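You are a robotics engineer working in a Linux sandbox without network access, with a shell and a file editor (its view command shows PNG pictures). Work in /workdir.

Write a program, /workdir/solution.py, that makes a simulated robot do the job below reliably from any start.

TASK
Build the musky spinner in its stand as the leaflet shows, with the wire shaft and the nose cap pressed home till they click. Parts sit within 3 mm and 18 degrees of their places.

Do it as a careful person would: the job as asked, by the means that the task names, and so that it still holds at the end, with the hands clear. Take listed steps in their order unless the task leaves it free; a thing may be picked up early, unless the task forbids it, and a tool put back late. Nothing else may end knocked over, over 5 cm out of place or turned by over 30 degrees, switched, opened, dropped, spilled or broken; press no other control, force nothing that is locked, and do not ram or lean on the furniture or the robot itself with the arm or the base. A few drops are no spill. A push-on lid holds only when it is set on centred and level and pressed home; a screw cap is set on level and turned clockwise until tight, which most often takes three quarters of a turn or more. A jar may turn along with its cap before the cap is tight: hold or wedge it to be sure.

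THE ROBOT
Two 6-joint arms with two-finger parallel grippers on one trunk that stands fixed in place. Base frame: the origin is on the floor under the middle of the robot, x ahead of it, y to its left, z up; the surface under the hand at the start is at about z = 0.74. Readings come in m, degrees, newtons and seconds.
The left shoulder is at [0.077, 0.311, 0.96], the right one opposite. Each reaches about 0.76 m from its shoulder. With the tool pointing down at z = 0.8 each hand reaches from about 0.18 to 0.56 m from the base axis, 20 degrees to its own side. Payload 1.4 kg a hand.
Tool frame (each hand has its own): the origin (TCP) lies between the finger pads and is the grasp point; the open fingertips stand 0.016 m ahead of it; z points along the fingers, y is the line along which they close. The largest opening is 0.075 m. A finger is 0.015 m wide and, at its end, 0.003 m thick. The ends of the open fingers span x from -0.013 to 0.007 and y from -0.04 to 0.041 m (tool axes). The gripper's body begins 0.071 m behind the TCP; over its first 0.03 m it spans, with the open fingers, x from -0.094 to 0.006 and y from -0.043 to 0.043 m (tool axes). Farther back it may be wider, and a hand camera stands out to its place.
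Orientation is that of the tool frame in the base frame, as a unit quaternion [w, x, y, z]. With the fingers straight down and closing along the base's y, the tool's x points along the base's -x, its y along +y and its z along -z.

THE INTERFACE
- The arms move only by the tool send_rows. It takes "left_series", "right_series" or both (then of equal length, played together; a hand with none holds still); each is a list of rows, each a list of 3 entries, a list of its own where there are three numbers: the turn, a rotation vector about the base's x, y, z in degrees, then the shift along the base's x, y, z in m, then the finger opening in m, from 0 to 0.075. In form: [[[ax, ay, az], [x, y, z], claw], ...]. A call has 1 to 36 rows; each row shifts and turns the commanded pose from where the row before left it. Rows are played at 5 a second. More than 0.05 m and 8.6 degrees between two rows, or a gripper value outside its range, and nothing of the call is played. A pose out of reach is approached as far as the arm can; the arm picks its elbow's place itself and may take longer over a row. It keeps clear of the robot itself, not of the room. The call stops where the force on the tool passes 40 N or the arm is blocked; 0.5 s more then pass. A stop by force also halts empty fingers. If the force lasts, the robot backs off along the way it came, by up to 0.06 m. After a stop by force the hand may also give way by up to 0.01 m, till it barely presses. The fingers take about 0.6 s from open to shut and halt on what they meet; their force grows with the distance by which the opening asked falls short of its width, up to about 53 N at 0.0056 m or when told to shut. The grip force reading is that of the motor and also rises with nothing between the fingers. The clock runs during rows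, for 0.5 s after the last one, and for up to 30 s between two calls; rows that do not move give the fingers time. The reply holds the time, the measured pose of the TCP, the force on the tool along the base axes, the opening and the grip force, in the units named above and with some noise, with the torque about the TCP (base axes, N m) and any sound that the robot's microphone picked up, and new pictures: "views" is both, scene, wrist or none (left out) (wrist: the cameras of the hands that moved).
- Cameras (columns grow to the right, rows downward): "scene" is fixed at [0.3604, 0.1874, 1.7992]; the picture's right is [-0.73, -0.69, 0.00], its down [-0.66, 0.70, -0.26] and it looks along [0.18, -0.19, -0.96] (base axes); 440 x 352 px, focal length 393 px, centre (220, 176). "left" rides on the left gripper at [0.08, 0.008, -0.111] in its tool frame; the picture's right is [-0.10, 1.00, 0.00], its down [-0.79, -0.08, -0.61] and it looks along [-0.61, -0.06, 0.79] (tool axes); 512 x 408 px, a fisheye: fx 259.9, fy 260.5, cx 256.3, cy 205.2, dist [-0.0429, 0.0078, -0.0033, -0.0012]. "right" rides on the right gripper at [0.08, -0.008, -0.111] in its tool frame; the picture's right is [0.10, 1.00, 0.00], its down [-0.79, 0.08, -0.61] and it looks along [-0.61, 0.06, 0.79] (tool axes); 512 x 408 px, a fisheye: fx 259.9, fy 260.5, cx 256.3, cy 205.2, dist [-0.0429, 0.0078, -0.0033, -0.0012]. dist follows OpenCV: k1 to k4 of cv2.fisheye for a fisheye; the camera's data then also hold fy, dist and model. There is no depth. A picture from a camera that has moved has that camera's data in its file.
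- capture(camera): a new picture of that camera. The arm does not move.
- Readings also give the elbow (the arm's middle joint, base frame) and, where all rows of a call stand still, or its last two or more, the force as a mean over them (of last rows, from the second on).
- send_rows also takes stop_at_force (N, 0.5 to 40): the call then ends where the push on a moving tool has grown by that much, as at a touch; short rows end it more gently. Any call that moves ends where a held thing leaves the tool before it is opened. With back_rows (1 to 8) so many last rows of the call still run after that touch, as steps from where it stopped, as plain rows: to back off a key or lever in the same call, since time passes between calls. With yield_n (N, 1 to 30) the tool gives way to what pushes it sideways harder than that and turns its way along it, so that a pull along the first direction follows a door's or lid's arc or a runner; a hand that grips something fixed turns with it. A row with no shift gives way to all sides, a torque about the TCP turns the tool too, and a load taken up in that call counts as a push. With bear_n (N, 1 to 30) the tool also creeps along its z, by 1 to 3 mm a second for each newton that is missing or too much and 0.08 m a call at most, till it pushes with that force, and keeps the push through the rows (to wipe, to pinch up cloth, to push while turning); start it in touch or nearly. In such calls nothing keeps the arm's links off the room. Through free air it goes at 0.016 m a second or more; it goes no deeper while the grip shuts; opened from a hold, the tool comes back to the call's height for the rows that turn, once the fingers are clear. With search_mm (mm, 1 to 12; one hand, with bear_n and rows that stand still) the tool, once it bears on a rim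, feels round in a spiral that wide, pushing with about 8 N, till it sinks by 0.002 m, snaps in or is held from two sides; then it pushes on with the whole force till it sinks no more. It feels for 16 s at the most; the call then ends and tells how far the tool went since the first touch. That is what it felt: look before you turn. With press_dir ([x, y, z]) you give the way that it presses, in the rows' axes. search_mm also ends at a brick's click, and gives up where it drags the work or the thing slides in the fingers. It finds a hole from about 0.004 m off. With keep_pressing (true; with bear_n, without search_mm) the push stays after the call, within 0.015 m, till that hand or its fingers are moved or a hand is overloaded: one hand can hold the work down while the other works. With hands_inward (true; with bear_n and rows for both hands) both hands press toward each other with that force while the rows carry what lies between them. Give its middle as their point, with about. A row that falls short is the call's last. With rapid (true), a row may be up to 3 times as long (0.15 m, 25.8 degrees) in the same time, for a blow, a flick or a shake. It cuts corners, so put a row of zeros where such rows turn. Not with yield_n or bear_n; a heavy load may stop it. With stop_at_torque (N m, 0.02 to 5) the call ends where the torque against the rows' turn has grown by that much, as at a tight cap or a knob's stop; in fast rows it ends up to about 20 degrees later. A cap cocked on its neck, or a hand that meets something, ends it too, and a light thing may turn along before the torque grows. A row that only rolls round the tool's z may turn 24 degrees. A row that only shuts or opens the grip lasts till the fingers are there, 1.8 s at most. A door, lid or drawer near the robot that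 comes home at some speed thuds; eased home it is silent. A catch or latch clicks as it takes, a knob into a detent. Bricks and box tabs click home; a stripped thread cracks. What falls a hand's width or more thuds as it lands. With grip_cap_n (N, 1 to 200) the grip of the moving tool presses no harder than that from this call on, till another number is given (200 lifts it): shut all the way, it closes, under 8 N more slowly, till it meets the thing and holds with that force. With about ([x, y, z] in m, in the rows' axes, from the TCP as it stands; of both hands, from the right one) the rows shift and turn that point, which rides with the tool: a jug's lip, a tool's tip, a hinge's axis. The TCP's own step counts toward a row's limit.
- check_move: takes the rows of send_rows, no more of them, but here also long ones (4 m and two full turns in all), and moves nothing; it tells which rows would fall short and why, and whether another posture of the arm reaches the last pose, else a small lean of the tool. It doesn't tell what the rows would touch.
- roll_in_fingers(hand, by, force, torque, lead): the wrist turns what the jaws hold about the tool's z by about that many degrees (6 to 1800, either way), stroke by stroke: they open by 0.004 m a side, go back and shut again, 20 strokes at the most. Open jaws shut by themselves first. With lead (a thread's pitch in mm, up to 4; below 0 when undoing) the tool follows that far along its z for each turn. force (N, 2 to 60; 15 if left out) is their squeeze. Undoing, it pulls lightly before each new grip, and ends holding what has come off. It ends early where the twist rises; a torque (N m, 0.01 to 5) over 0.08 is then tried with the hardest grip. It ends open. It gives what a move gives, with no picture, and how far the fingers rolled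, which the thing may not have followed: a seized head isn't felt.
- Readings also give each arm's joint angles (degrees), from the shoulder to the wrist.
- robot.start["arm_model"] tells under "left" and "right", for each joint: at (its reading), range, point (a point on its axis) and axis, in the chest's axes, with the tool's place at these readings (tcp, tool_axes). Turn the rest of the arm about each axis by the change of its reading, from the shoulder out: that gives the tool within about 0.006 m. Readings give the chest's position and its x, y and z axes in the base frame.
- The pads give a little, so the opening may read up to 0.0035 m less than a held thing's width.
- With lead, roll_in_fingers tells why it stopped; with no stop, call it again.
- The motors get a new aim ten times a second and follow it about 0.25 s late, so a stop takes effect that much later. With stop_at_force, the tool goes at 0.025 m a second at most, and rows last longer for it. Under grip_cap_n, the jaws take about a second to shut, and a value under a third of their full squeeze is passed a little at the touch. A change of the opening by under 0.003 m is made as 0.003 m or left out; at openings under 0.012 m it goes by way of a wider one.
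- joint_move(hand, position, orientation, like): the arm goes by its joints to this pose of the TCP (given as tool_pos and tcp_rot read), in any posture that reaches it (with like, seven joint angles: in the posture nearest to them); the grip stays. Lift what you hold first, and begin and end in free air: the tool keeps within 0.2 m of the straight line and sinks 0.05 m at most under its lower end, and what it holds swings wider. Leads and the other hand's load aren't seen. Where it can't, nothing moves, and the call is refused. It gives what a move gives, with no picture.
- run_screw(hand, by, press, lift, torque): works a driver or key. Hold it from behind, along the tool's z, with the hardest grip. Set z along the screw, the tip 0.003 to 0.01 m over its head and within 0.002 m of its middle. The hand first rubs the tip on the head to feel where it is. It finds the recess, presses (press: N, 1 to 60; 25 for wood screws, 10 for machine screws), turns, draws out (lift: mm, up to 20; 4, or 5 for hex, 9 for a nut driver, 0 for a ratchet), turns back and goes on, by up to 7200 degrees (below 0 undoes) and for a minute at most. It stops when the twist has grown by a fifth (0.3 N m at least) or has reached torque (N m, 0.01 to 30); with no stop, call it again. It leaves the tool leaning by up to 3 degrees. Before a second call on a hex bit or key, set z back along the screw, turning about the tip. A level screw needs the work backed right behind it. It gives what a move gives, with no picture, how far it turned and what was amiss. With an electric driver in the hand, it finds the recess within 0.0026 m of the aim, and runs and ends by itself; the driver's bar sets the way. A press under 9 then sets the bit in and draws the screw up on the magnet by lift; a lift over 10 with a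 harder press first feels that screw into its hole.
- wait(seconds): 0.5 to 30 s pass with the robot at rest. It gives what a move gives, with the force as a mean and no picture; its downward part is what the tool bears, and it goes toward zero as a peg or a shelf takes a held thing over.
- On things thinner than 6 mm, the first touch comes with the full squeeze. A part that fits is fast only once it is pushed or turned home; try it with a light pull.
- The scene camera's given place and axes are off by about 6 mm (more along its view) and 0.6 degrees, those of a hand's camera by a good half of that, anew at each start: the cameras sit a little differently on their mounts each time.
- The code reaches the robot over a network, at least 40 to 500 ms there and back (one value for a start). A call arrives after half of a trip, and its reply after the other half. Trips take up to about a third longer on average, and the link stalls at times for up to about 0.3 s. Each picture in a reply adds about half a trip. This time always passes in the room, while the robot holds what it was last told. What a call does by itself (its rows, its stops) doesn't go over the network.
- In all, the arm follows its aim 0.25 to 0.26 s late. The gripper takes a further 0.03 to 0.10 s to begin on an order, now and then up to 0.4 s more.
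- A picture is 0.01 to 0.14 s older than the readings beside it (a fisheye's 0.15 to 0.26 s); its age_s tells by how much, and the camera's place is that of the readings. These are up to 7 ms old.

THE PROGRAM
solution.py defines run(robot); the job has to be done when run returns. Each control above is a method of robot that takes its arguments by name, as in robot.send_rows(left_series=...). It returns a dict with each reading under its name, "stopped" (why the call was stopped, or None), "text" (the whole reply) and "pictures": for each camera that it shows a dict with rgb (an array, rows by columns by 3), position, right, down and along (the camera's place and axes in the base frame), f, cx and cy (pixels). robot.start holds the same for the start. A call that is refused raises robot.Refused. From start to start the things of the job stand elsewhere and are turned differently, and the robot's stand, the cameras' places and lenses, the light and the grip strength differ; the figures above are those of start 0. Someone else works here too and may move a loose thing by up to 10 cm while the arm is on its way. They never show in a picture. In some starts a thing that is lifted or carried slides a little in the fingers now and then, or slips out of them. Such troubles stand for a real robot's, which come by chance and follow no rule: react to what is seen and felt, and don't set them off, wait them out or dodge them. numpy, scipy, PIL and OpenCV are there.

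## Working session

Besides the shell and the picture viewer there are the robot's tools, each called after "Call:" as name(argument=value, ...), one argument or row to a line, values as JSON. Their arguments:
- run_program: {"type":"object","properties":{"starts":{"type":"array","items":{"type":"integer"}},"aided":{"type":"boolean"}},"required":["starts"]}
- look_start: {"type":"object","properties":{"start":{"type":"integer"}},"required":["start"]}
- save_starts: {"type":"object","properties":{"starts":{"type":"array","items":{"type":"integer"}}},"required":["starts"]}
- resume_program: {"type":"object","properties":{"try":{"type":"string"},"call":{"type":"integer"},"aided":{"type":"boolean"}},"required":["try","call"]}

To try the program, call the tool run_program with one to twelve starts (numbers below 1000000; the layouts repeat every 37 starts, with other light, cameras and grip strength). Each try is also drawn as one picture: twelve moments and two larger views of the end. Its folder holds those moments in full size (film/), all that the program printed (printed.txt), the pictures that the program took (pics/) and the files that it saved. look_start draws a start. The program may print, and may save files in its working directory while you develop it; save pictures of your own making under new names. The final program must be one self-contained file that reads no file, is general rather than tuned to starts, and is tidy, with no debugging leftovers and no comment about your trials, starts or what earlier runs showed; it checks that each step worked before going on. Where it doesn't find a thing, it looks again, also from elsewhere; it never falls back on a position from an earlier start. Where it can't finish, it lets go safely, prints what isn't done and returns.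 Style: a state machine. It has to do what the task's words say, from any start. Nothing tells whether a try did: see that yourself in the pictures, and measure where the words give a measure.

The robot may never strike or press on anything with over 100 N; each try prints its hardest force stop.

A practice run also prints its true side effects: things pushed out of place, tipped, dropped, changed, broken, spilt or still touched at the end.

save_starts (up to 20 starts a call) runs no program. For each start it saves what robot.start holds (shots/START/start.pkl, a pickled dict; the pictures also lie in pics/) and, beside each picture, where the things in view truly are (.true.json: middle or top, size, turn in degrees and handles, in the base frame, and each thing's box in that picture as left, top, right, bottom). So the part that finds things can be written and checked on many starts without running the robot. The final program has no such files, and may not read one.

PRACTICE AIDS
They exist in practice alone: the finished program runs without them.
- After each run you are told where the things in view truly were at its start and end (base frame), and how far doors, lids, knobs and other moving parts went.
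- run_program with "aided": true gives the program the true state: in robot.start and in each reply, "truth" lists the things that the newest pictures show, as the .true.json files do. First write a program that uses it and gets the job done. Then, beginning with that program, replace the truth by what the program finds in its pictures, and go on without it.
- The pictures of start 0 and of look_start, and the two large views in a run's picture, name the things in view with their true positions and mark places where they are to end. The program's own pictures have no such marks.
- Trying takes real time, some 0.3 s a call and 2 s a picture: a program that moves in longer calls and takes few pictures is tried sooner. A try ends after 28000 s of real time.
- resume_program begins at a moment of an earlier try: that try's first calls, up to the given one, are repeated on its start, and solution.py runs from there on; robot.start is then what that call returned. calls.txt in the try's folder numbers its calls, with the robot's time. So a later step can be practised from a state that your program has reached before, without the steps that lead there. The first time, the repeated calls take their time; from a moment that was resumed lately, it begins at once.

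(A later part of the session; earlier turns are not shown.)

```bash
cd /workdir && cat dev/hook.py go.sh lg.sh build.sh; cat dev/dry.py dev/drun.sh dev/d1.py; cat dev/pack.py dev/rp.py dev/ed.py
```

```text
# ======================= development hooks (not part of the final program)
import pickle, time, os, sys, traceback, glob, io
np.set_printoptions(precision=2, suppress=True, linewidth=170)
U6 = np.array([1e3, 1e3, 1e3, 57.3, 57.3, 57.3])
_LOG = open('log.txt', 'w') if os.path.basename(os.getcwd())[:3].isdigit() else sys.stdout
def LOG(*a): print(*a, file=_LOG, flush=True)
class Recorder:
    def __init__(s, robot, n=0):
        s._r = robot; s.start = robot.start; s.Refused = robot.Refused; s.n = n; s.t = robot.start['time']
        s.f = open('rec.pkl', 'wb'); s._put('start', {}, robot.start)
    def _put(s, name, kw, r):
        r2 = dict(r); r2['n'] = s.n; r2['pictures'] = {c: {**p, 'rgb': cv2.imencode('.png', p['rgb'])[1]} for c, p in (r.get('pictures') or {}).items()}
        pickle.dump((name, kw, r2), s.f); s.f.flush(); s.t = r.get('time', s.t); s.last = r
    def __getattr__(s, name):
        f = getattr(s._r, name)
        def call(**kw):
            r = f(**kw); s.n += 1; s._put(name, kw, r)
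            for l in r.get('text', '').split('\n'):
                if not l.startswith(('time', 'left', 'right', 'chest', 'taken', 'stops so far')) and l.strip() and 'picture' not in l: LOG('   [%d] TEXT' % s.n, l[:200])
            return r
        return call
_G = globals()
_NAMED = {id(v): k for k, v in list(_G.items()) if isinstance(v, (Design, type)) and getattr(v, '__module__', None) == Design.__module__ or k in ('PEGS',)}
for _d in [STAND] + LEAFLET: _NAMED[id(_d.pieces)] = 'P:' + _NAMED[id(_d)]
class _Pick(pickle.Pickler):
    def persistent_id(s, o):
        if isinstance(o, Recorder) or type(o).__name__ == 'Replay': return 'robot'
        return _NAMED.get(id(o))
def save_job(job, state, path):
    views, job.bench.views = job.bench.views, []
    with open(path, 'wb') as f: _Pick(f).dump((job, state))
    job.bench.views = views
def load_job(path, robot):
    class U(pickle.Unpickler):
        def persistent_load(s, k): return robot if k == 'robot' else _G[k[2:]].pieces if k.startswith('P:') else _G[k]
    return U(open(path, 'rb')).load()
def draw(view,bodies,centre=None,half=50,s=4,gain=1.6,reach=1.5):
    c=view.centre if centre is None else (view.project(centre) if len(centre)==3 else np.array(centre))
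    hx,hy=(half,half) if np.isscalar(half) else half
    x0,y0=int(c[0]-hx),int(c[1]-hy)
    M=np.array([[s,0,-(x0-.5)*s-.5],[0,s,-(y0-.5)*s-.5]],float)
    im=cv2.warpAffine((np.clip(view.image*gain/255,0,1)**.8*255).astype(np.uint8),M,(int(2*hx*s),int(2*hy*s)),flags=cv2.INTER_CUBIC)
    if bodies is not None:
      for o in outlines(view,bodies):
        off,cl=find_edges(view,o,reach)
        for u,d,k in zip(o.uv[o.usable],off,cl):
            p=(M@np.r_[u,1]*16).astype(int);cv2.circle(im,tuple(map(int,p)),14 if s>2 else 9,(0,255,0) if k>.4 and abs(d)<.7 else (255,0,0) if k>.4 else (0,120,255),-1,cv2.LINE_AA,4)
    return np.ascontiguousarray(im[::-1,::-1])
_fit = fit; LAST = []; REC = [None]; STATE = ['']
def fit(views, bodies, *a):
    _fit(views, bodies, *a); LAST[:] = [views, bodies]
def snap(tag, centre, half=50, s=3):
    try:
        views, bodies = LAST; os.makedirs('fits', exist_ok=True)
        if views: cv2.imwrite('fits/%03d_%s.png' % (REC[0].n, tag), np.hstack([draw(v, bodies, centre, half, s) for v in views])[..., ::-1])
    except Exception as e: LOG('snap failed', repr(e))
def wrap_method(cls, name, after):
    if not hasattr(cls, name): return
    f = getattr(cls, name)
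    def g(self, *a, **k):
        try: return f(self, *a, **k)
        finally:
            try: after(self, *a, **k)
            except Exception as e: LOG('hook', name, 'failed', repr(e))
    g.__name__ = name; setattr(cls, name, g)
def loose(): return [b for b in LAST[1] if len(b.x)]
def ms(b): return '/'.join('%.2f(%d)' % (match(b, i), b.seen[i, 0]) for i in range(len(b.seen)))
def _observe(j, *a):
    part, col = j.seen, j.col; T = inverse(j.stand.T) @ j.hand.T @ j.hand.held.T; v = OBS[0]
    LOG('   [%d] obs foot' % REC[0].n, T[:3, 3] * 1e3, 'tilt %.1f' % (j.offset()[2] / DEG), 'part', ms(part), (difference(part.T, part.prior) * U6)[:3], 'col', ms(col), (apply(col.T, UP * T[2, 3]) - apply(col.prior, UP * T[2, 3])) * 1e3,
        'w %.0f %.0fdeg' % (np.linalg.norm(v[1].p - part.p) * 1e3, angle_between(v[1].p - part.p, v[0].p - part.p) / DEG) if a[0][0] > 5 else '')
    LAST[:] = [v, [OBS[1][0], col, part]]; snap('observe', j.hand.pads - UP * (.015 if not j.part.bladed else .02), (42, 50))
wrap_method(Job, 'observe', _observe)
OBS = [None, None]
_fh = Job.fit_held
def fit_held(j, views, others):
    OBS[:] = views, others; before = j.hand.held.T.copy()
    try: _fh(j, views, others)
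    finally:
        b = j.seen; d = difference(j.hand.held.T, before) * U6
        if len(views) == 1:
            LOG('   [%d] held' % REC[0].n, ms(b), d, 'opening %.1f' % (j.hand.opening * 1e3)); LAST[:] = [views, [b]]; snap('held', j.hand.pads, 60)
        elif np.abs(d[:3]).max() > 1.5 or np.abs(d[3:]).max() > 3: LOG('   SLID', d)
Job.fit_held = fit_held
def _check(j):
    b = j.seen[0]; LOG('   [%d] check' % REC[0].n, ms(b), getattr(j, 'off', np.zeros(6)) * U6, 'yaw %.0f' % (yaw_of(b.T[:3, 0]) / DEG)); snap('check', b.p, 60)
wrap_method(Job, 'check', _check)
def _inspect(j):
    for (d, _), b, o in zip(j.built, j.seen, j.offs): LOG('   inspect', d.name, ms(b), None if o is None else o * U6)
    snap('inspect', j.stand.p + UP * .17, (60, 140), 2)
wrap_method(Job, 'inspect', _inspect)
def _measure(b, design, *a): x = loose()[0]; LOG('   [%d] measure' % REC[0].n, design.name, ms(x), x.p * 1e3, 'tilt %.0f' % (angle_between(x.T[:3, 2], UP) / DEG), difference(x.T, x.prior) * U6); snap('measure', middle_of(design, x.T), 55)
wrap_method(Bench, 'measure', _measure)
_search = Bench.search
def search(b, design, views):
    q, x = _search(b, design, views)
    LOG('   [%d] search' % REC[0].n, design.name, '%.2f' % q, len(views), *((middle_of(design, x.T) * 1e3, 'tilt %.0f' % (angle_between(x.T[:3, 2], UP) / DEG)) if x else ()))
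    if x: LAST[:] = [b.best_views(views, x.p, 3), [x]]; snap('search_' + design.name.split()[0], middle_of(design, x.T), 40)
    return q, x
Bench.search = search
def _register(b, view, *a, **k):
    if STATE[0] in ('fetch',) and loose():
        x = loose()[0]; LOG('   [%d] register' % REC[0].n, int(view.matched), (difference(view.T, view.tool @ view.hand.mount) * U6)[:3], 'part', ms(x), (difference(x.T, x.prior) * U6)[:3]); snap('pick', x.p, 70)
wrap_method(Bench, 'register', _register)
def _glide(h, T, *a, **k):
    if VERBOSE: LOG('      [%d] glide miss' % REC[0].n, (apply(h.T, PAD) - apply(T, PAD)) * 1e3, np.degrees(difference(h.T, T)[3:]), 'F', h.force)
wrap_method(Hand, 'glide', _glide)
wrap_method(Job, 'is_on', lambda j, d: LOG('   [%d] is_on' % REC[0].n, 'offset', np.array(j.offset()[:2]) * 1e3, 'tug %.1f' % (getattr(j, 'tugged', 0) * 1e3)))
wrap_method(Hand, 'stir', lambda h, r: LOG('   [%d] STIR' % REC[0].n, r, apply(h.T, PAD) * 1e3))
def _rows(h, *a, **k):
    if STATE[0] == 'press': LOG('      [%d] press' % REC[0].n, apply(h.T, PAD) * 1e3, 'F', h.force, 'lag', np.degrees(h.aim - h.q), 'op %.1f' % (h.opening * 1e3))
wrap_method(Hand, 'play_rows', _rows)
_advance = Job.advance
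def advance(job, state):
    R = REC[0]; STATE[0] = state.__name__; g = getattr(job, 'grasp', None)
    LOG('[%d] t=%.0f cpu=%.0f %s %s' % (R.n, R.t, time.process_time(), state.__name__, job.part.name if job.part else ''),
        '%s lean %.0f cost %.1f q %s' % (g.hand.name + (' SHIFT' if job.target is not None else ''), angle_between(g.held[:3, 2], -UP) / DEG, g.cost, np.degrees(g.q).round()) if state.__name__ == 'fetch' else '')
    for k in ('seen', 'col'): job.__dict__.pop(k, None)
    if isinstance(R, Recorder): os.makedirs('states', exist_ok=True); save_job(job, state.__name__, 'states/%03d_%s.pkl' % (R.n, state.__name__))
    if STOP and STOP(job, state): return None
    n = len(job.setbacks); nxt = _advance(job, state)
    if len(job.setbacks) > n: LOG('   [%d] TROUBLE' % R.n, job.setbacks[-1])
    return nxt
Job.advance = advance
RESUME = None; STOP = None; VERBOSE = False
def run(robot):
    R = REC[0] = Recorder(robot)
    try:
        if RESUME:
            path = sorted(glob.glob('/workdir/runs/%s*/states/%03d_%s*.pkl' % RESUME))[0]; R.n = RESUME[1]
            job, name = load_job(path, R); state = getattr(job, name)
            while state: state = job.advance(state)
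        else: Job(R).run()
    except Exception as e: LOG(''.join(l for l in traceback.format_exception(e) if ', in g\n' not in l)[-900:]); print(repr(e))
#!/bin/bash
# go.sh run call state [stop-expression]: build a resuming solution
echo "RESUME=('$1',$2,'$3')" > /tmp/resume.py
[ -n "$4" ] && echo "STOP=lambda job,state: $4" >> /tmp/resume.py
./build.sh dev/hook.py /tmp/resume.py
#!/bin/bash
# lg.sh run : compact log
cut -c1-${2:-190} /workdir/runs/$1*/log.txt | sed 's/  */ /g' | grep -v '^ *[~^]*$'
#!/bin/bash
# usage: build.sh [extra files]  -> solution.py
cd /workdir; cat src/[a-y]_*.py "$@" > solution.py; python -m py_compile solution.py
"""planning-only dry run over the layouts: python dry.py first last"""
import sys,time,io,contextlib
from lay import *
V='-v' in sys.argv
class Fake:
    class Refused(Exception): pass
    def __init__(s,st): s.start=pickle.load(open(f'/workdir/shots/{st}/start.pkl','rb'))
def play_rows(h,aims,hold=0,picture=False,**o):
    if len(aims): h.aim=aims[-1];h.q=h.aim-h.lead(h.aim) if not h.burden else h.aim-h.lead(h.aim-h.lead(h.aim-h.lead(h.q)))
    h.opening=h.claw if h.claw>0 else JOB[0].grasp.width-.001;h.clicked=True
    return {}
def drive(h,path,free=True,**o): h.q=h.aim=path[-1];h.opening=h.claw if h.claw>0 else h.opening;h.rows+=len(path);return {}
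Hand.play_rows=play_rows;Hand.drive=drive;Hand.bear=lambda h,w:None;Hand.rows=0
Hand.sway=lambda h,s:h.pads
class DV:
    def __init__(s,h): s.T=h.T@h.mount;s.p=s.T[:3,3]
Hand.view=lambda h,reply=None:DV(h)
Bench.register=lambda b,v,*a,**k:v
def measure(b,d):
    if len(b.look_at(middle_of(d,b.things[d].T),distances=(0.17,0.21,0.26,0.34),without=[d]))<2: OUT.append('FEWVIEWS')
Bench.measure=measure
import lib;lib.match=lambda *a:1.0
Job.fit_held=lambda *a:None;Job.observe=lambda *a:None
Job.fit_on_stand=lambda j,v,p:[np.zeros(6) for _ in p]
Job.press=lambda j:j.release
_post=Planner.post
def post(p,w,point,facing,*a):
    q=_post(p,w,point,facing,*a)
    if q is not None:
        c=apply(w.tool_at(q),w.mount[:3,3]);d=np.linalg.norm(c-point);a=abs(wrap(yaw_of(point-c)-facing))/DEG
        if d>.26 or a<70: OUT.append('w%.0f/%.0f'%(d*100,a))
    return q
Planner.post=post
JOB=[None];OUT=[]
def setup(st,seed,topple=False):
    rng=np.random.default_rng(seed);job=JOB[0]=Job(Fake(st));b=job.bench;T=boardT(st);tr=truth(st)
    for h in b.hands:
        h.origin=np.zeros(3);h.errors=Hand.USUAL+Hand.SPREAD*rng.normal(size=24)*np.r_[.3,.5,.5,.5,.5,.5,.2,.1,[.5]*16]
        h.origin=T[:3,3].copy();h.errors[0]+=0;h.q=np.radians([-12,-5,100,50,90,0])
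    for D,(p,yaw,tilt) in tr.items():
        t=0 if tilt<45 or not D.bladed else [a for a in D.rests if a][0]
        if topple and D is LARGE_SPOON and t==0: t=110;p=p+yawed(rng.uniform(0,6.28))@[.025,0,0]
        b.place(D,resting(D,p,yawed(rng.uniform(0,2*math.pi) if D.bladed else 0)@rot([t*DEG,0,0])))
    job.surveyed=True;return job
if __name__=='__main__':
  a=[x for x in sys.argv[1:] if x[0]!='-'];seed=int(a[1]) if len(a)>1 else 0
  for st in eval(a[0]):
    job=setup(st,st+100*seed,(st+seed)%2);OUT[:]=[];state=job.arrange;t=time.time();n=0
    while state and n<150:
        k=len(job.setbacks);n+=1
        if state==job.fetch:
            g=job.grasp;OUT.append('%s%s%.0f%s'%(''.join(w[0] for w in job.part.name.split()),g.hand.name[0].upper(),angle_between(g.held[:3,2],-UP)/DEG,('*' if g.normal is None else '#') if job.target is not None else '')+('(%.1f)'%g.cost if g.cost>4 else ''))
        name=state.__name__
        with contextlib.redirect_stdout(io.StringIO()): state=job.advance(state)
        if len(job.setbacks)>k: OUT.append('!!%s: %s'%(name,job.setbacks[-1]));break
    print(st,'%.0fs'%(time.time()-t),'r %.2f %.2f'%tuple(h.span(job.stand.p) for h in job.bench.hands),' '.join(OUT),flush=True)
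#!/bin/bash
# drun.sh seed [list]: dry run on two processors
cd /workdir/dev; L=${2:-range(37)}
timeout 560 python dry.py "list($L)[0::2]" $1 > /tmp/d0.txt 2>&1 &
timeout 560 python dry.py "list($L)[1::2]" $1 > /tmp/d1.txt 2>&1; wait
cat /tmp/d0.txt /tmp/d1.txt | sort -n -s | sed -E 's/ wsL58 sL57 bwL57 frbR50 bbL50 gbR50/ ../; s/ wbR50 srbR50/ ../' | cut -c1-200
from dry import *
def upto(st,seed=0):
    job=setup(st,st+100*seed,(st+seed)%2);state=job.arrange
    while state:
        try: state=state()
        except Trouble as t: print(st,state.__name__,t);return job
if __name__=='__main__':
 for st in (0,4,3):
    job=upto(st);b=job.bench;h=job.hand;g=job.grasp
    room=b.room(h,max(h.opening,h.claw));print(job.part.name,'goal q',np.degrees(g.q).round(),'gap',room.of_arm(g.q)*1e3,'start',np.degrees(h.q).round(),room.of_arm(h.q)*1e3,'stand',job.stand.p*1e3,'heading',yaw_of(g.T[:3,2])/DEG,h.opening,h.claw)
    T=h.tool_at(g.q)
    for up,back in ((.04,0),(.1,0),(0,.06),(.06,.1),(.16,.12)):
        q=h.solve(shifted(T,up*UP-back*unit((T[:3,3]-h.shoulder)*[1,1,0])),g.q)
        print('  ',up,back,None if q is None else np.array([room.of_arm(g.q+(q-g.q)*s)*1e3 for s in np.linspace(0,1,6)]))
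import sys,glob
from PIL import Image,ImageDraw
# pack.py run n1 n2 ... : packs overlay pictures into /tmp/p.png
run=sys.argv[1];fs=[f for n in sys.argv[2:] for f in sorted(glob.glob(f'/workdir/runs/{run}*/fits/{int(n):03d}_*'))]
ims=[Image.open(f) for f in fs];W=1500;x=y=h=0;pos=[]
for i in ims:
    if x+i.width>W: x=0;y+=h+3;h=0
    pos.append((x,y));x+=i.width+3;h=max(h,i.height)
out=Image.new('RGB',(max(p[0]+i.width for p,i in zip(pos,ims)),y+h))
for f,i,p in zip(fs,ims,pos): out.paste(i,p);ImageDraw.Draw(out).text((p[0]+3,p[1]+2),f.split('/')[-1][:-4],fill=(255,255,0))
out.save('/tmp/p.png')
"""offline replay: from rp import *; job,state,R=at('022',100,'align')"""
import sys,glob,pickle,os
exec(compile(''.join(open(f).read() for f in sorted(glob.glob('/workdir/src/[a-y]_*.py')))+open('/workdir/dev/hook.py').read(),'sol','exec'))
def records(run):
    f=open(glob.glob(f'/workdir/runs/{run}*')[0]+'/rec.pkl','rb');out=[]
    while True:
        try: out.append(pickle.load(f))
        except EOFError: return out
def decode(r):
    r=dict(r);r['pictures']={c:{**p,'rgb':cv2.imdecode(p['rgb'],1)} for c,p in r['pictures'].items()};return r
class Replay:
    class Refused(Exception): pass
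    def __init__(s,run,n=0):
        L=records(run);s.start=decode(L[0][2]);s.L={r.get('n',i+1):(a,k,r) for i,(a,k,r) in enumerate(L[1:])};s.n=n;s.t=0
    def __getattr__(s,name):
        if name.startswith('_'): raise AttributeError(name)
        def call(**kw):
            s.n+=1;assert s.L[s.n][0]==name,(s.n,name,s.L[s.n][0]);return decode(s.L[s.n][2])
        return call
def at(run,n,state=''):
    R=REC[0]=Replay(run,n);job,name=load_job(sorted(glob.glob(f'/workdir/runs/{run}*/states/{n:03d}_{state}*.pkl'))[0],R);STATE[0]=name
    return job,getattr(job,name),R
def snap(*a,**k): pass
def sheet(ims,cols=3,out='/tmp/p.png'):
    h=max(i.shape[0] for i in ims);w=max(i.shape[1] for i in ims);W=np.zeros((h*-(-len(ims)//cols),w*min(cols,len(ims)),3),np.uint8)
    for k,i in enumerate(ims): W[k//cols*h:k//cols*h+i.shape[0],k%cols*w:k%cols*w+i.shape[1]]=i
    cv2.imwrite(out,W[...,::-1])
def survey_of(run,upto=32):
    L=records(run);R=REC[0]=Replay(run);b=Bench(R);H={h.name:h for h in b.hands};views=[]
    for k,(name,kw,r) in enumerate(L[1:upto+1]):
        r=decode(r)
        if name=='capture':
            h=H[kw['camera']];h.robot=type('C',(),{'capture':lambda s,camera:r})();h.find_mount();h.robot=R
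        else:
            h=H['left' if 'left_series' in kw else 'right'];h.read(r)
            if r['pictures']: views.append(h.view(r))
    b.views=views[:12];b.find_board();b.refine_arms((6,4,3,2,1.5));b.refine_arms((3,2,1.5));b.views=views;b.refine_arms((3,2,1.5));return b
def sub(f,a,b,n=1):
    f=f if '/' in f else __import__('glob').glob('/workdir/src/%s_*.py'%f)[0]
    s=open(f).read(); assert s.count(a)>=1,(f,a); open(f,'w').write(s.replace(a,b) if n==0 else s.replace(a,b,n))
def between(f,a,b,new):
    f=f if '/' in f else __import__('glob').glob('/workdir/src/%s_*.py'%f)[0]
    s=open(f).read(); i=s.index(a); j=len(s) if b is None else s.index(b,i+1); open(f,'w').write(s[:i]+new+s[j:])
```

```bash
cd /workdir/dev && cat lay.py && python lay.py
```

```text
from lib import *
import kitgeo
src=open('g1.py').read();exec(src[src.index('def boardT'):src.index('def survey')])
if __name__=='__main__':
  for st in range(37):
    T=boardT(st);tr=truth(st);s='%2d B(%.2f %5.2f)'%(st,*T[:2,3])
    for D,k in ((STAND,'St'),(SKIRT,'Sk'),(LARGE_SPOON,'L'),(SMALL_SPOON,'S')):
        if D not in tr: s+=' %s ---'%k;continue
        p,yaw,tilt=tr[D];w=apply(T,p);r=[np.hypot(w[0]-.06,w[1]-y) for y in (.3,-.3)]
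        s+=' | %s(%4.0f %4.0f) '%(k,p[0]*1e3,p[1]*1e3)+('r %.2f %.2f'%tuple(r) if D is STAND else 'r%.2f'%min(r))+(' t%3.0f'%tilt if D.bladed else '')
    print(s)
 0 B(0.55  0.08) | St( -86  -43) r 0.49 0.52 | Sk( -69  278) r0.41 | L( 150 -257) r0.66 t  8 | S( -52   55) r0.46 t104
 1 B(0.48  0.02) | St(  -6  -53) r 0.53 0.50 | Sk( -43  243) r0.39 | L( 109 -224) r0.54 t  0 | S( -67  129) r0.39 t104
 2 B(0.48  0.12) | St( -40    3) r 0.42 0.57 | Sk( 100  277) r0.54 | L( 107 -244) r0.55 t  0 | S( 165 -115) r0.65 t 93
 3 B(0.49  0.14) | St( -50  -21) r 0.42 0.57 | Sk( 166  205) r0.60 | L(  27 -198) r0.51 t  0 | S(  70  -59) r0.54 t104
 4 B(0.53  0.09) | St( -41    7) r 0.48 0.59 | Sk( -40  252) r0.43 | L( -19 -269) r0.48 t  0 | S(  85  193) r0.55 t 85
 5 B(0.55  0.07) | St( -22    5) r 0.52 0.60 | Sk(   1  183) r0.49 | L(  35 -188) r0.56 t  0 | S( 103   63) r0.62 t104
 6 B(0.49  0.14) | St( -70  -12) r 0.40 0.56 | Sk(  93  267) r0.53 | L(  52 -248) r0.52 t  0 | S(  42  -49) r0.52 t104
 7 B(0.54  0.09) | St( -83   24) r 0.44 0.58 | Sk(  54  216) r0.54 | L(   3 -248) r0.50 t  0 | S(  74   13) r0.59 t104
 8 B(0.51  0.12) | St(  68   25) r 0.54 0.68 | Sk(  50  243) r0.51 | L(  54 -229) r0.54 t  0 | S( -35    2) r0.45 t104
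 9 B(0.45  0.12) | St( -39  -12) r 0.40 0.54 | Sk(-137  171) r0.25 | L(  71 -169) r0.53 t110 | S( 122  -40) r0.55 t104
10 B(0.45  0.09) | St( -26   17) r 0.41 0.55 | Sk(-135  126) r0.27 | L(  30 -222) r0.46 t  0 | S( -22 -113) r0.47 t104
11 B(0.48  0.13) | St( -77  -23) r 0.39 0.53 | Sk(  24  191) r0.44 | L(  94 -232) r0.55 t  5 | S( 194   28) r0.63 t110
12 B(0.49  0.13) | St(  44  -42) r 0.52 0.61 | Sk(  63  259) r0.49 | L( 111 -275) r0.57 t100 | S(  16 -134) r0.54 t104
13 B(0.49  0.13) | St( -52  -28) r 0.43 0.55 | Sk(-118  215) r0.31 | L( 118 -216) r0.59 t  0 | S(  79   21) r0.53 t104
14 B(0.49  0.13) | St( -38   22) r 0.42 0.60 | Sk( 150  213) r0.58 | L(  59 -255) r0.53 t  0 | S(   8  -94) r0.52 t104
15 B(0.48  0.14) | St(  67  -10) r 0.52 0.65 | Sk( -21  241) r0.41 | L(  74 -257) r0.52 t  0 | S(  61 -114) r0.55 t104
16 B(0.55 -0.03) | St( -70  -16) r 0.54 0.49 | Sk(-150  167) r0.37 | L(-150 -168) r0.36 t  0 | S( 183   14) r0.73 t114
17 B(0.48  0.14) | St(  71   19) r 0.51 0.67 | Sk(  -4  188) r0.41 | L(-127   45) r0.32 t  0 | S( 184  146) r0.60 t119
18 B(0.40  0.14) | St( -93  -30) r 0.31 0.48 | Sk( -25  263) r0.34 | L( 123 -212) r0.51 t  0 | S(  27   19) r0.40 t104
19 B(0.50  0.08) | St(  10   -0) r 0.50 0.58 | Sk(-114  180) r0.32 | L(  73 -187) r0.55 t  0 | S( -53  -51) r0.48 t104
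20 B(0.50  0.14) | St( -85   26) r 0.37 0.58 | Sk(-157  205) r0.28 | L( 127 -230) r0.60 t  0 | S(  19  -67) r0.51 t104
21 B(0.50  0.13) | St(   8  -36) r 0.49 0.59 | Sk( 106  254) r0.55 | L( 168 -255) r0.63 t  8 | S( -26   74) r0.42 t104
22 B(0.40  0.14) | St( 111   22) r 0.47 0.65 | Sk( -63  266) r0.29 | L(-164   41) r0.22 t100 | S(  23   29) r0.39 t104
23 B(0.43  0.13) | St(  52  -30) r 0.47 0.58 | Sk(-124  197) r0.25 | L( 111 -243) r0.52 t110 | S( 123  164) r0.49 t104
24 B(0.49  0.13) | St( -57   -4) r 0.41 0.56 | Sk( -46  251) r0.39 | L(  48 -221) r0.52 t  0 | S( 107  -46) r0.58 t104
25 B(0.39  0.12) | St( -30   19) r 0.34 0.54 | Sk(-120  232) r0.22 | L( 165 -212) r0.54 t100 | S(  83   50) r0.43 t104
26 B(0.52  0.09) | St( -19  -33) r 0.51 0.57 | Sk(   2  243) r0.47 | L(  23 -190) r0.53 t  0 | S(  74    7) r0.57 t104
27 B(0.48  0.14) | St( -94  -11) r 0.37 0.54 | Sk( 128  249) r0.57 | L( 141 -188) r0.61 t  0 | S(  38  -92) r0.53 t104
28 B(0.48  0.13) | St( -10  -23) r 0.46 0.58 | Sk( 145  218) r0.57 | L(  49 -276) r0.50 t100 | S( -12 -169) r0.49 t104
29 B(0.48  0.13) | St( -64   13) r 0.39 0.57 | Sk( 166  231) r0.59 | L(  10 -263) r0.46 t  0 | S(  50   -4) r0.50 t104
30 B(0.45  0.12) | St(-101    4) r 0.34 0.51 | Sk(  65  194) r0.45 | L(  48 -219) r0.48 t  0 | S(  52   74) r0.45 t104
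31 B(0.39  0.13) | St( -82  -15) r 0.32 0.48 | Sk(-157  133) r0.18 | L( 135 -190) r0.53 t  0 | S( 105  169) r0.44 t104
32 B(0.40  0.12) | St( -83   34) r 0.29 0.52 | Sk(  15  208) r0.35 | L(  80 -252) r0.46 t  0 | S( 125 -112) r0.55 t104
33 B(0.44  0.12) | St(-105   -4) r 0.34 0.50 | Sk( 111  261) r0.50 | L(  91 -246) r0.51 t  0 | S( 154  -95) r0.61 t104
34 B(0.55 -0.01) | St( -61  -15) r 0.53 0.51 | Sk(  38  218) r0.53 | L(-112 -218) r0.38 t104 | S( 163   -8) r0.71 t 93
35 B(0.55  0.08) | St( -87  -24) r 0.47 0.53 | Sk( 133  248) r0.63 | L( 146 -213) r0.64 t  0 | S(  51   48) r0.57 t104
36 B(0.54  0.09) | St(  -6   36) r 0.51 0.64 | Sk(-122  198) r0.37 | L(  -2 -286) r0.48 t120 | S(  11  -78) r0.57 t104
```

```bash
cd /workdir && ./build.sh dev/hook.py
```

```text
(no output)
```

Call:
run_program(
  starts=[1,6],
)

```text
start 1: the program ran to its end; ended at 1601 s after 607 calls; force stops 0; side effects: none; picture: runs/025_start1/film.png
truly, at the start (base frame, m): wire stand middle [0.476, -0.031, 0.78], turned 92.0 degrees; silicone skirt middle [0.446, 0.266, 0.773], turned -154.0 degrees; bullet weight middle [0.396, 0.154, 0.774], turned -91.0 degrees; glass bead middle [0.38, -0.106, 0.769], turned -91.0 degrees; brass body middle [0.418, 0.223, 0.776], turned -91.0 degrees; glass bead middle [0.378, -0.176, 0.769], turned -91.0 degrees; large twin spoon middle [0.587, -0.205, 0.775], turned -117.0 degrees; glass bead middle [0.45, -0.107, 0.769], turned -91.0 degrees; glass bead middle [0.448, -0.177, 0.769], turned -91.0 degrees; small twin spoon middle [0.419, 0.152, 0.76], turned -171.0 degrees; wire shaft middle [0.576, 0.145, 0.865], turned -91.0 degrees; nose cap middle [0.476, 0.162, 0.776], turned -91.0 degrees; teal t-shirt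 middle [0.476, 0.464, 0.779], its own corners (two of the hem, then the upper outer ends) [[0.471, 0.383, 0.746], [0.453, 0.459, 0.745], [0.574, 0.481, 0.745], [0.403, 0.403, 0.747]], the middle of its top edge [0.529, 0.556, 0.746], 17% lying open; shallow basket middle [0.486, 0.455, 0.78], turned 0.0 degrees; spinner kit board middle [0.483, 0.022, 0.77], turned -91.0 degrees; folded teal t-shirt middle [0.482, -0.402, 0.792], turned -90.0 degrees
truly, at the end (base frame, m): wire stand middle [0.392, 0.007, 0.78], turned 87.0 degrees; silicone skirt middle [0.392, 0.007, 0.847], turned 163.0 degrees; large twin spoon middle [0.392, 0.007, 0.932], turned 90.0 degrees; glass bead middle [0.556, 0.119, 0.755], turned -83.0 degrees; small twin spoon middle [0.419, 0.152, 0.76], turned -171.0 degrees; nose cap middle [0.476, 0.162, 0.776], turned -91.0 degrees; folded teal t-shirt middle [0.482, -0.402, 0.792], turned -90.0 degrees; folded teal t-shirt middle [0.487, -0.407, 0.771], turned -89.0 degrees; teal t-shirt middle [0.476, 0.464, 0.779], its own corners (two of the hem, then the upper outer ends) [[0.471, 0.383, 0.746], [0.453, 0.459, 0.745], [0.574, 0.481, 0.745], [0.403, 0.403, 0.747]], the middle of its top edge [0.529, 0.556, 0.746], 17% lying open; folded teal t-shirt middle [0.489, -0.403, 0.75], turned -91.0 degrees; shallow basket middle [0.486, 0.455, 0.78], turned 0.0 degrees
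choose: the large twin spoon is not where it was
find: the large twin spoon is nowhere to be seen
choose: the large twin spoon is not where it was
choose: the large twin spoon is not where it was
fetch: the right arm cannot reach
choose: the large twin spoon is not where it was
find: row 1 steps farther than a row can; nothing moved
fetch: the second red bead is not where it was
check: the second red bead is not on the stand
check: the second red bead is not on the stand
choose: the second red bead cannot be taken
choose: the second red bead cannot be taken
choose: the second red bead cannot be taken
choose: the second red bead cannot be taken
choose: the second red bead cannot be taken
Not done; still to be built in: second red bead, small twin spoon, nose cap

start 6: the program ran to its end; ended at 74 s after 64 calls; force stops 0; side effects: none; picture: runs/025_start6/film.png
truly, at the start (base frame, m): wire stand middle [0.423, 0.123, 0.78], turned -115.0 degrees; silicone skirt middle [0.584, 0.404, 0.773], turned 67.0 degrees; bullet weight middle [0.402, 0.265, 0.774], turned -89.0 degrees; glass bead middle [0.394, 0.005, 0.769], turned -89.0 degrees; brass body middle [0.421, 0.336, 0.776], turned -89.0 degrees; glass bead middle [0.395, -0.065, 0.769], turned -89.0 degrees; large twin spoon middle [0.547, -0.111, 0.775], turned -10.0 degrees; glass bead middle [0.464, 0.006, 0.769], turned -89.0 degrees; glass bead middle [0.465, -0.064, 0.769], turned -89.0 degrees; small twin spoon middle [0.535, 0.088, 0.76], turned 51.0 degrees; wire shaft middle [0.582, 0.262, 0.865], turned -89.0 degrees; nose cap middle [0.482, 0.276, 0.776], turned -89.0 degrees; folded teal t-shirt middle [0.482, -0.302, 0.792], turned -90.0 degrees; teal t-shirt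 middle [0.476, 0.564, 0.779], its own corners (two of the hem, then the upper outer ends) [[0.471, 0.483, 0.746], [0.453, 0.559, 0.745], [0.574, 0.58, 0.745], [0.403, 0.503, 0.747]], the middle of its top edge [0.529, 0.655, 0.746], 17% lying open; folded teal t-shirt middle [0.486, -0.307, 0.771], turned -89.0 degrees; shallow basket middle [0.486, 0.555, 0.78], turned 0.0 degrees
truly, at the end (base frame, m): wire stand middle [0.423, 0.123, 0.78], turned -115.0 degrees; silicone skirt middle [0.584, 0.404, 0.773], turned 67.0 degrees; bullet weight middle [0.402, 0.265, 0.774], turned -89.0 degrees; glass bead middle [0.394, 0.005, 0.769], turned -89.0 degrees; brass body middle [0.421, 0.336, 0.776], turned -89.0 degrees; glass bead middle [0.395, -0.065, 0.769], turned -89.0 degrees; large twin spoon middle [0.547, -0.111, 0.775], turned -10.0 degrees; glass bead middle [0.464, 0.006, 0.769], turned -89.0 degrees; glass bead middle [0.465, -0.064, 0.769], turned -89.0 degrees; small twin spoon middle [0.535, 0.088, 0.76], turned 51.0 degrees; wire shaft middle [0.582, 0.262, 0.865], turned -89.0 degrees; nose cap middle [0.482, 0.276, 0.776], turned -89.0 degrees; folded teal t-shirt middle [0.482, -0.302, 0.792], turned -90.0 degrees; folded teal t-shirt middle [0.486, -0.307, 0.771], turned -89.0 degrees; folded teal t-shirt middle [0.489, -0.303, 0.75], turned -91.0 degrees; spinner kit board middle [0.493, 0.136, 0.77], turned -89.0 degrees
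survey: the right camera does not show the fingers clearly
survey: the right camera does not show the fingers clearly
survey: the right camera does not show the fingers clearly
survey: the right camera does not show the fingers clearly
survey: the right camera does not show the fingers clearly
survey: the right camera does not show the fingers clearly
survey: the right camera does not show the fingers clearly
survey: the right camera does not show the fingers clearly
Not done; still to be built in: wire shaft, skirt, bullet weight, first red bead, brass body, green bead, large twin spoon, white bead, second red bead, small twin spoon, nose cap
```

```bash
cd /workdir && ./lg.sh 025_start1 170 | grep -v ' obs foot' | head -230
```

```text
[0] t=0 cpu=0 survey 
[32] t=124 cpu=19 find 
 [32] search stand 0.74 24 [ -5.68 -52.41 46.14] tilt 1
 [32] search skirt 0.88 24 [-43.52 243.37 16.02] tilt 0
 [32] search large twin spoon 0.86 24 [ 109.43 -224.01 18.49] tilt 0
 [32] search small twin spoon 0.76 24 [-65.53 122.75 12.86] tilt 105
[32] t=124 cpu=27 arrange 
 [35] measure stand 0.91(181)/0.83(176) [ -6.38 -52.97 -0.05] tilt 1 [-0.39 -0.03 -0.05 0.1 0.63 0. ]
[35] t=148 cpu=31 fetch stand right SHIFT lean 30 cost 0.6 q [35. 34. 96. 19. 96. 12.]
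 [37] register 250 [ 0.53 -0.24 -0.03] part 0.77(166) [ 0.2 -0.03 0.03]
 [47] held 0.87(169) [ 0.59 -0.08 0.38 0.13 -0.42 -0.13] opening 22.0
[47] t=178 cpu=32 set_down stand 
[54] t=193 cpu=32 arrange stand 
 [57] measure stand 0.91(182)/0.82(171) [-90.87 -15.73 0.02] tilt 1 [-2.22 -0.43 0.02 -0.07 0.6 0. ]
[57] t=204 cpu=33 choose stand 
[57] t=204 cpu=33 fetch wire shaft left lean 58 cost 0.8 q [ 28. 43. 104. -12. 128. 29.]
 [58] register 148 [1.04 0.89 0.15] part 0.87(70) [-0.14 0.26 -0.01]
 [67] held 0.76(88) [ 0.82 0.11 0.5 -0.13 0.74 0.21] opening 14.4
[67] t=223 cpu=34 offer wire shaft 
[69] t=232 cpu=34 align wire shaft 
[81] t=248 cpu=44 thread wire shaft 
 [85] is_on offset [ 0.28 73.45] tug 0.0
[85] t=254 cpu=46 lower wire shaft 
[86] t=258 cpu=46 press wire shaft 
 [87] TEXT heard: snap
 [87] press [-90.69 -16. 73.44] F [ 1.3 -2.8 -4.1] lag [ 0.04 0.24 0.19 -0.37 0.02 -0.27] op 14.4
[87] t=260 cpu=46 release wire shaft 
[89] t=264 cpu=46 check wire shaft 
 [91] check 0.98(66)/0.00(0) [-0.57 0.68 0.15 -0.03 -0.11 -0. ] yaw -60
[91] t=264 cpu=46 choose wire shaft 
 [93] measure skirt 0.85(74)/0.82(96) [-43.27 243. -0.81] tilt 0 [ 0.3 -0.4 -0.24 0.3 -0.09 0. ]
[93] t=275 cpu=49 fetch skirt left lean 57 cost 0.7 q [ 8. 16. 154. -44. 96. 3.]
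 [95] register 212 [ 0.71 -0.25 -0.01] part 0.86(95) [ 0.23 0.02 -0. ]
 [104] held 0.82(102) [-0.53 -0.12 -0.32 -0.19 -0.18 0.32] opening 13.0
[104] t=302 cpu=50 offer skirt 
[106] t=309 cpu=50 align skirt 
 SLID [-1.22 -0.06 2.27 -0.02 -3.34 -0.01]
[112] t=315 cpu=53 thread skirt 
 [116] is_on offset [ 0.86 255.91] tug 0.0
[116] t=320 cpu=53 lower skirt 
[123] t=339 cpu=53 release skirt 
[125] t=343 cpu=53 check skirt 
 [127] check 0.85(83)/0.29(65) [-0.38 0.05 0.97 -0.03 -0.08 0. ] yaw -40
[127] t=343 cpu=54 choose skirt 
[127] t=343 cpu=55 fetch bullet weight left lean 57 cost 1.0 q [ 12. 21. 157. -47. 66. -17.]
 [128] register 206 [-0.01 -0.93 0.23] part 0.86(42) [ 0.05 0.01 -0.04]
 [135] held 0.97(34) [ 0.13 0.01 0.08 0.02 0.12 -0.03] opening 14.8
[135] t=361 cpu=55 offer bullet weight 
[137] t=367 cpu=56 align bullet weight 
[149] t=381 cpu=62 thread bullet weight 
 [153] is_on offset [ 0.24 254.58] tug 0.0
[153] t=387 cpu=63 lower bullet weight 
[159] t=401 cpu=63 release bullet weight 
[161] t=405 cpu=63 check bullet weight 
 [163] check 1.00(39)/0.71(30) [-0.23 -0.29 1.16 -0.06 -0.1 0. ] yaw -0
[163] t=405 cpu=63 choose bullet weight 
[163] t=405 cpu=64 fetch first red bead right lean 50 cost 0.4 q [ 48. 19. 140. -10. 129. 46.]
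 [164] register 171 [-0.78 0.14 -0.04] part 0.74(25) [ 0. 0.06 -0. ]
 [174] held 0.79(19) [ 0.21 0.02 0.13 0.02 0.08 -0.03] opening 12.2
[174] t=428 cpu=64 offer first red bead 
[176] t=436 cpu=65 align first red bead 
[186] t=444 cpu=66 thread first red bead 
 [191] is_on offset [ 1.19 254.85] tug 2.2
[191] t=452 cpu=66 lower first red bead 
[196] t=465 cpu=66 release first red bead 
[198] t=469 cpu=66 check first red bead 
 [200] check 0.90(20)/1.00(20) [0.4 0.11 0.33 0.05 0.01 0. ] yaw 50
[200] t=469 cpu=67 choose first red bead 
[200] t=469 cpu=68 fetch brass body left lean 50 cost 0.8 q [ 28. 18. 139. -7. 130. 44.]
 [201] register 116 [0.11 0.18 0.15] part 0.91(43) [-0.04 0. -0.02]
 [210] held 0.91(32) [ 1.13 0.08 0.69 0.06 -0.14 -0.1 ] opening 11.9
[210] t=492 cpu=69 offer brass body 
[212] t=499 cpu=69 align brass body 
 SLID [ 1.58 0.03 -2.02 0.07 8.94 -0.07]
[218] t=506 cpu=72 thread brass body 
 [222] is_on offset [ 1. 253.32] tug 2.2
[222] t=511 cpu=72 lower brass body 
[226] t=525 cpu=73 release brass body 
[228] t=529 cpu=73 check brass body 
 [230] check 1.00(29)/0.95(33) [-0.28 -0.08 -0.52 0.11 0.14 -0. ] yaw -70
[230] t=529 cpu=73 choose brass body 
[230] t=529 cpu=76 fetch green bead right lean 50 cost 0.6 q [ 41. 14. 146. -10. 131. 49.]
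 [231] register 146 [ 0.56 -1.27 0.35] part 0.72(26) [ 0.1 -0.06 0.01]
 [241] held 0.56(16) [-0. 0.01 -0. -0. -0.05 0. ] opening 11.5
[241] t=554 cpu=76 offer green bead 
[243] t=561 cpu=77 align green bead 
[249] t=566 cpu=78 thread green bead 
 [254] is_on offset [ 1.37 251.84] tug 2.8
[254] t=575 cpu=78 lower green bead 
[257] t=582 cpu=78 release green bead 
[259] t=587 cpu=78 check green bead 
 [261] check 1.00(16)/1.00(19) [-0.12 -0.02 -0.01 0.04 -0.1 -0. ] yaw 60
[261] t=587 cpu=78 choose green bead 
 [263] measure large twin spoon 0.31(109)/0.23(132) [ 109.33 -224.06 35.25] tilt 3 [ 0. -0.03 -0.18 -0.1 3.28 -0.76]
 [263] TROUBLE the large twin spoon is not where it was
[263] t=597 cpu=79 recover large twin spoon 
[263] t=597 cpu=79 find large twin spoon 
 [265] search large twin spoon 0.41 2 [ 103.32 -215.24 20.35] tilt 4
 [267] search large twin spoon 0.36 4 [ 100.6 -224.63 19.76] tilt 8
 [280] search large twin spoon 0.35 16 [ 108.15 -223.14 17.48] tilt 3
 [282] search large twin spoon 0.30 18 [ 107.29 -221.45 18.72] tilt 4
 [300] search large twin spoon 0.31 36 [ 107.54 -221.53 18.51] tilt 4
 [302] search large twin spoon 0.30 38 [ 104.65 -223.47 19.74] tilt 4
 [302] TROUBLE the large twin spoon is nowhere to be seen
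[302] t=813 cpu=142 recover large twin spoon 
[302] t=813 cpu=142 find large twin spoon 
 [304] search large twin spoon 0.83 2 [ 104.28 -221.62 17.18] tilt 18
[304] t=836 cpu=148 arrange large twin spoon 
[304] t=836 cpu=148 choose large twin spoon 
 [306] measure large twin spoon 0.83(93)/0.75(158) [ 99.61 -219.55 33.14] tilt 19 [ 0.06 -0.37 -0.13 0.25 -0.73 -0.85]
[306] t=851 cpu=153 fetch large twin spoon right SHIFT lean 42 cost 0.8 q [ 25. 38. 113. -19. 132. 30.]
 [308] register 93 [ 0.42 -0.49 0.53] part 0.90(110) [0.14 0.1 0.65]
 [319] held 0.80(138) [-0.86 -0.01 0.09 0.78 -3.35 0.45] opening 10.8
[319] t=884 cpu=154 set_down large twin spoon 
[326] t=901 cpu=154 arrange large twin spoon 
[326] t=901 cpu=154 choose large twin spoon 
 [328] measure large twin spoon 0.00(174)/0.02(138) [ 29. -240.12 39.63] tilt 3 [-0.13 -0.58 -0.44 0.16 0.29 -0.24]
 [328] TROUBLE the large twin spoon is not where it was
[328] t=911 cpu=155 recover large twin spoon 
[328] t=911 cpu=155 find large twin spoon 
 [330] search large twin spoon 0.84 2 [ -0.84 -222.91 15.4 ] tilt 109
[330] t=919 cpu=157 arrange large twin spoon 
[330] t=919 cpu=157 choose large twin spoon 
 [333] measure large twin spoon 0.66(122)/0.71(154) [ -14.51 -214.41 9.6 ] tilt 109 [ 0.15 0.49 -0.14 0.74 0.69 -0.28]
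[333] t=937 cpu=162 fetch large twin spoon right SHIFT lean 91 cost 2.0 q [17. 41. 89. 36. 96. 13.]
 [335] register 177 [0.01 0.63 0.17] part 0.64(138) [0.31 0.46 0.12]
 [346] held 0.50(148) [-2.49 0.05 -2.92 0.43 2.37 0. ] opening 2.2
[346] t=969 cpu=163 set_down large twin spoon 
[353] t=986 cpu=164 arrange large twin spoon 
[353] t=986 cpu=164 choose large twin spoon 
 [355] measure large twin spoon 0.25(125)/0.35(147) [ 28.7 -225.13 10.45] tilt 106 [ 0.9 -0.1 -0.55 1.38 -0.2 -1.63]
 [355] TROUBLE the large twin spoon is not where it was
[355] t=998 cpu=164 recover large twin spoon 
[355] t=998 cpu=164 find large twin spoon 
 [357] search large twin spoon 0.80 2 [ 24.51 -239.21 16.02] tilt 110
[357] t=1011 cpu=166 arrange large twin spoon 
[357] t=1011 cpu=166 choose large twin spoon 
 [360] measure large twin spoon 0.73(129)/0.00(0) [ 25.58 -223.33 9.44] tilt 109 [ 0.62 -0.04 -0.78 0.98 -0.64 0.03]
[360] t=1021 cpu=172 fetch large twin spoon right SHIFT lean 100 cost 2.3 q [ 22. 57. 65. 60. 96. -66.]
 [362] register 104 [-0.18 -0.12 -0.01] part 0.76(54) [ 0.05 0.01 -0.02]
 [362] TROUBLE the right arm cannot reach
[362] t=1036 cpu=173 recover large twin spoon 
[362] t=1036 cpu=173 find large twin spoon 
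[362] t=1036 cpu=173 arrange large twin spoon 
[362] t=1036 cpu=173 choose large twin spoon 
 [364] measure large twin spoon 0.00(0)/0.00(0) [ 25.58 -223.33 9.44] tilt 109 [0. 0. 0. 0. 0. 0.]
 [364] TROUBLE the large twin spoon is not where it was
[364] t=1043 cpu=174 recover large twin spoon 
[364] t=1043 cpu=174 find large twin spoon 
 [365] TROUBLE row 1 steps farther than a row can; nothing moved
[365] t=1045 cpu=174 recover large twin spoon 
[365] t=1045 cpu=174 find large twin spoon 
 [367] search large twin spoon 0.83 2 [ 24.52 -239.27 16.01] tilt 110
[367] t=1058 cpu=176 arrange large twin spoon 
[367] t=1058 cpu=176 choose large twin spoon 
 [370] measure large twin spoon 0.68(142)/0.63(145) [ 25.13 -223.36 9.73] tilt 109 [ 0.2 -0.05 -0.61 0.81 0.07 0.14]
[370] t=1075 cpu=177 fetch large twin spoon right lean 90 cost 3.2 q [ 26. 65. 53. 70. 104. -63.]
 [372] register 85 [-0.2 0.89 -0.79] part 0.72(155) [ 0.26 -0.36 -0.15]
 [381] held 0.88(175) [0.48 0.03 0.31 1.04 1.75 0.4 ] opening 10.8
[381] t=1099 cpu=177 offer large twin spoon 
[384] t=1116 cpu=178 align large twin spoon 
[394] t=1132 cpu=185 thread large twin spoon 
 [398] is_on offset [ 1.91 254.86] tug 2.8
[398] t=1136 cpu=188 lower large twin spoon 
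[401] t=1146 cpu=188 release large twin spoon 
[403] t=1150 cpu=188 check large twin spoon 
 [405] check 0.95(94)/0.94(143) [ 0.55 -0.04 -0.25 -0.02 1.09 1.5 ] yaw 92
[405] t=1150 cpu=188 choose large twin spoon 
[405] t=1150 cpu=190 fetch white bead right lean 50 cost 0.5 q [ 33. 24. 139. -32. 107. 14.]
 [406] register 220 [ 0.42 -0.04 0.63] part 0.82(25) [ 0.17 -0.34 0.03]
 [413] held 0.97(19) [ 0.66 0.05 0.43 0.03 0.28 -0.03] opening 12.2
[413] t=1171 cpu=191 offer white bead 
[415] t=1179 cpu=192 align white bead 
[423] t=1186 cpu=193 thread white bead 
 [428] is_on offset [ 0.45 253.18] tug 1.8
[428] t=1195 cpu=193 lower white bead 
[430] t=1200 cpu=193 release white bead 
[432] t=1204 cpu=193 check white bead 
 [434] check 1.00(18)/1.00(18) [-0.17 0.32 -0.19 -0.03 -0.03 -0. ] yaw 30
[434] t=1204 cpu=194 choose white bead 
[434] t=1204 cpu=195 fetch second red bead right lean 50 cost 0.6 q [ 25. 20. 145. -33. 109. 16.]
 [435] register 198 [0.48 0.01 0.69] part 0.31(26) [0.01 0.05 0. ]
 [435] TROUBLE the second red bead is not where it was
[435] t=1210 cpu=195 recover second red bead 
[435] t=1210 cpu=195 find second red bead 
 [437] search second red bead 0.90 2 [ -30.65 -199.22 19.93] tilt 0
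[437] t=1219 cpu=197 arrange second red bead 
[437] t=1219 cpu=197 choose second red bead 
[437] t=1219 cpu=198 fetch second red bead right lean 50 cost 0.5 q [ 32. 23. 135. -14. 126. 39.]
 [438] register 165 [ 0.27 -0.73 0.86] part 0.56(26) [ 0.06 0.3 -0. ]
 [447] held 0.83(18) [-1.04 -0.02 -0.67 -0.02 0.08 0.03] opening 11.9
[447] t=1244 cpu=199 offer second red bead 
[449] t=1251 cpu=200 align second red bead 
[457] t=1258 cpu=201 thread second red bead 
 [459] STIR 0.0018000000000000002 [-85.53 -12.86 265.91]
 [460] is_on offset [ 6.35 259.02] tug 1.8
[461] t=1270 cpu=201 align second red bead 
[467] t=1274 cpu=203 thread second red bead 
 [469] STIR 0.0018000000000000002 [-85.97 -10.83 265.34]
 [473] is_on offset [ 5.23 257.09] tug 2.0
[473] t=1288 cpu=203 lower second red bead 
[475] t=1293 cpu=203 release second red bead 
 [476] TEXT heard: thud
[477] t=1297 cpu=203 check second red bead 
 [482] check 0.10(21)/0.25(22) [-0.17 0.32 -0.19 -0.03 -0.03 -0. ] yaw 60
 [482] TROUBLE the second red bead is not on the stand
[482] t=1306 cpu=204 recover second red bead 
[482] t=1306 cpu=204 find second red bead 
 [484] search second red bead 0.95 2 [40.86 6.21 6.1 ] tilt 0
[484] t=1318 cpu=207 arrange second red bead 
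[484] t=1318 cpu=207 choose second red bead 
 [487] measure second red bead 0.88(25)/0.92(26) [41.75 6.31 0.12] tilt 0 [0.9 0.11 0.02 0. 0.01 0. ]
[487] t=1335 cpu=211 fetch second red bead right lean 50 cost 1.0 q [ 31. 44. 104. -19. 75. -14.]
 [488] register 127 [0.84 0.33 0.47] part 0.76(26) [-0.15 0.16 0.01]
 [497] held 1.00(18) [ 0.94 -0.02 0.61 -0.02 -0.12 0.02] opening 11.9
[497] t=1359 cpu=211 offer second red bead 
[499] t=1370 cpu=212 align second red bead 
[505] t=1375 cpu=213 thread second red bead 
 [507] STIR 0.0018000000000000002 [-90.47 -13.9 273.08]
[508] t=1384 cpu=213 align second red bead 
[514] t=1389 cpu=214 thread second red bead 
 [516] STIR 0.0018000000000000002 [-87.11 -13.03 270.18]
[517] t=1399 cpu=214 align second red bead 
[523] t=1404 cpu=216 thread second red bead 
 [525] STIR 0.0018000000000000002 [-90.94 -17.74 273.58]
[526] t=1414 cpu=216 align second red bead 
[538] t=1424 cpu=218 thread second red bead 
 [540] STIR 0.0018000000000000002 [-86.4 -12.99 269.58]
 [541] is_on offset [ 3.94 258.06] tug 2.0
[542] t=1436 cpu=218 align second red bead 
```

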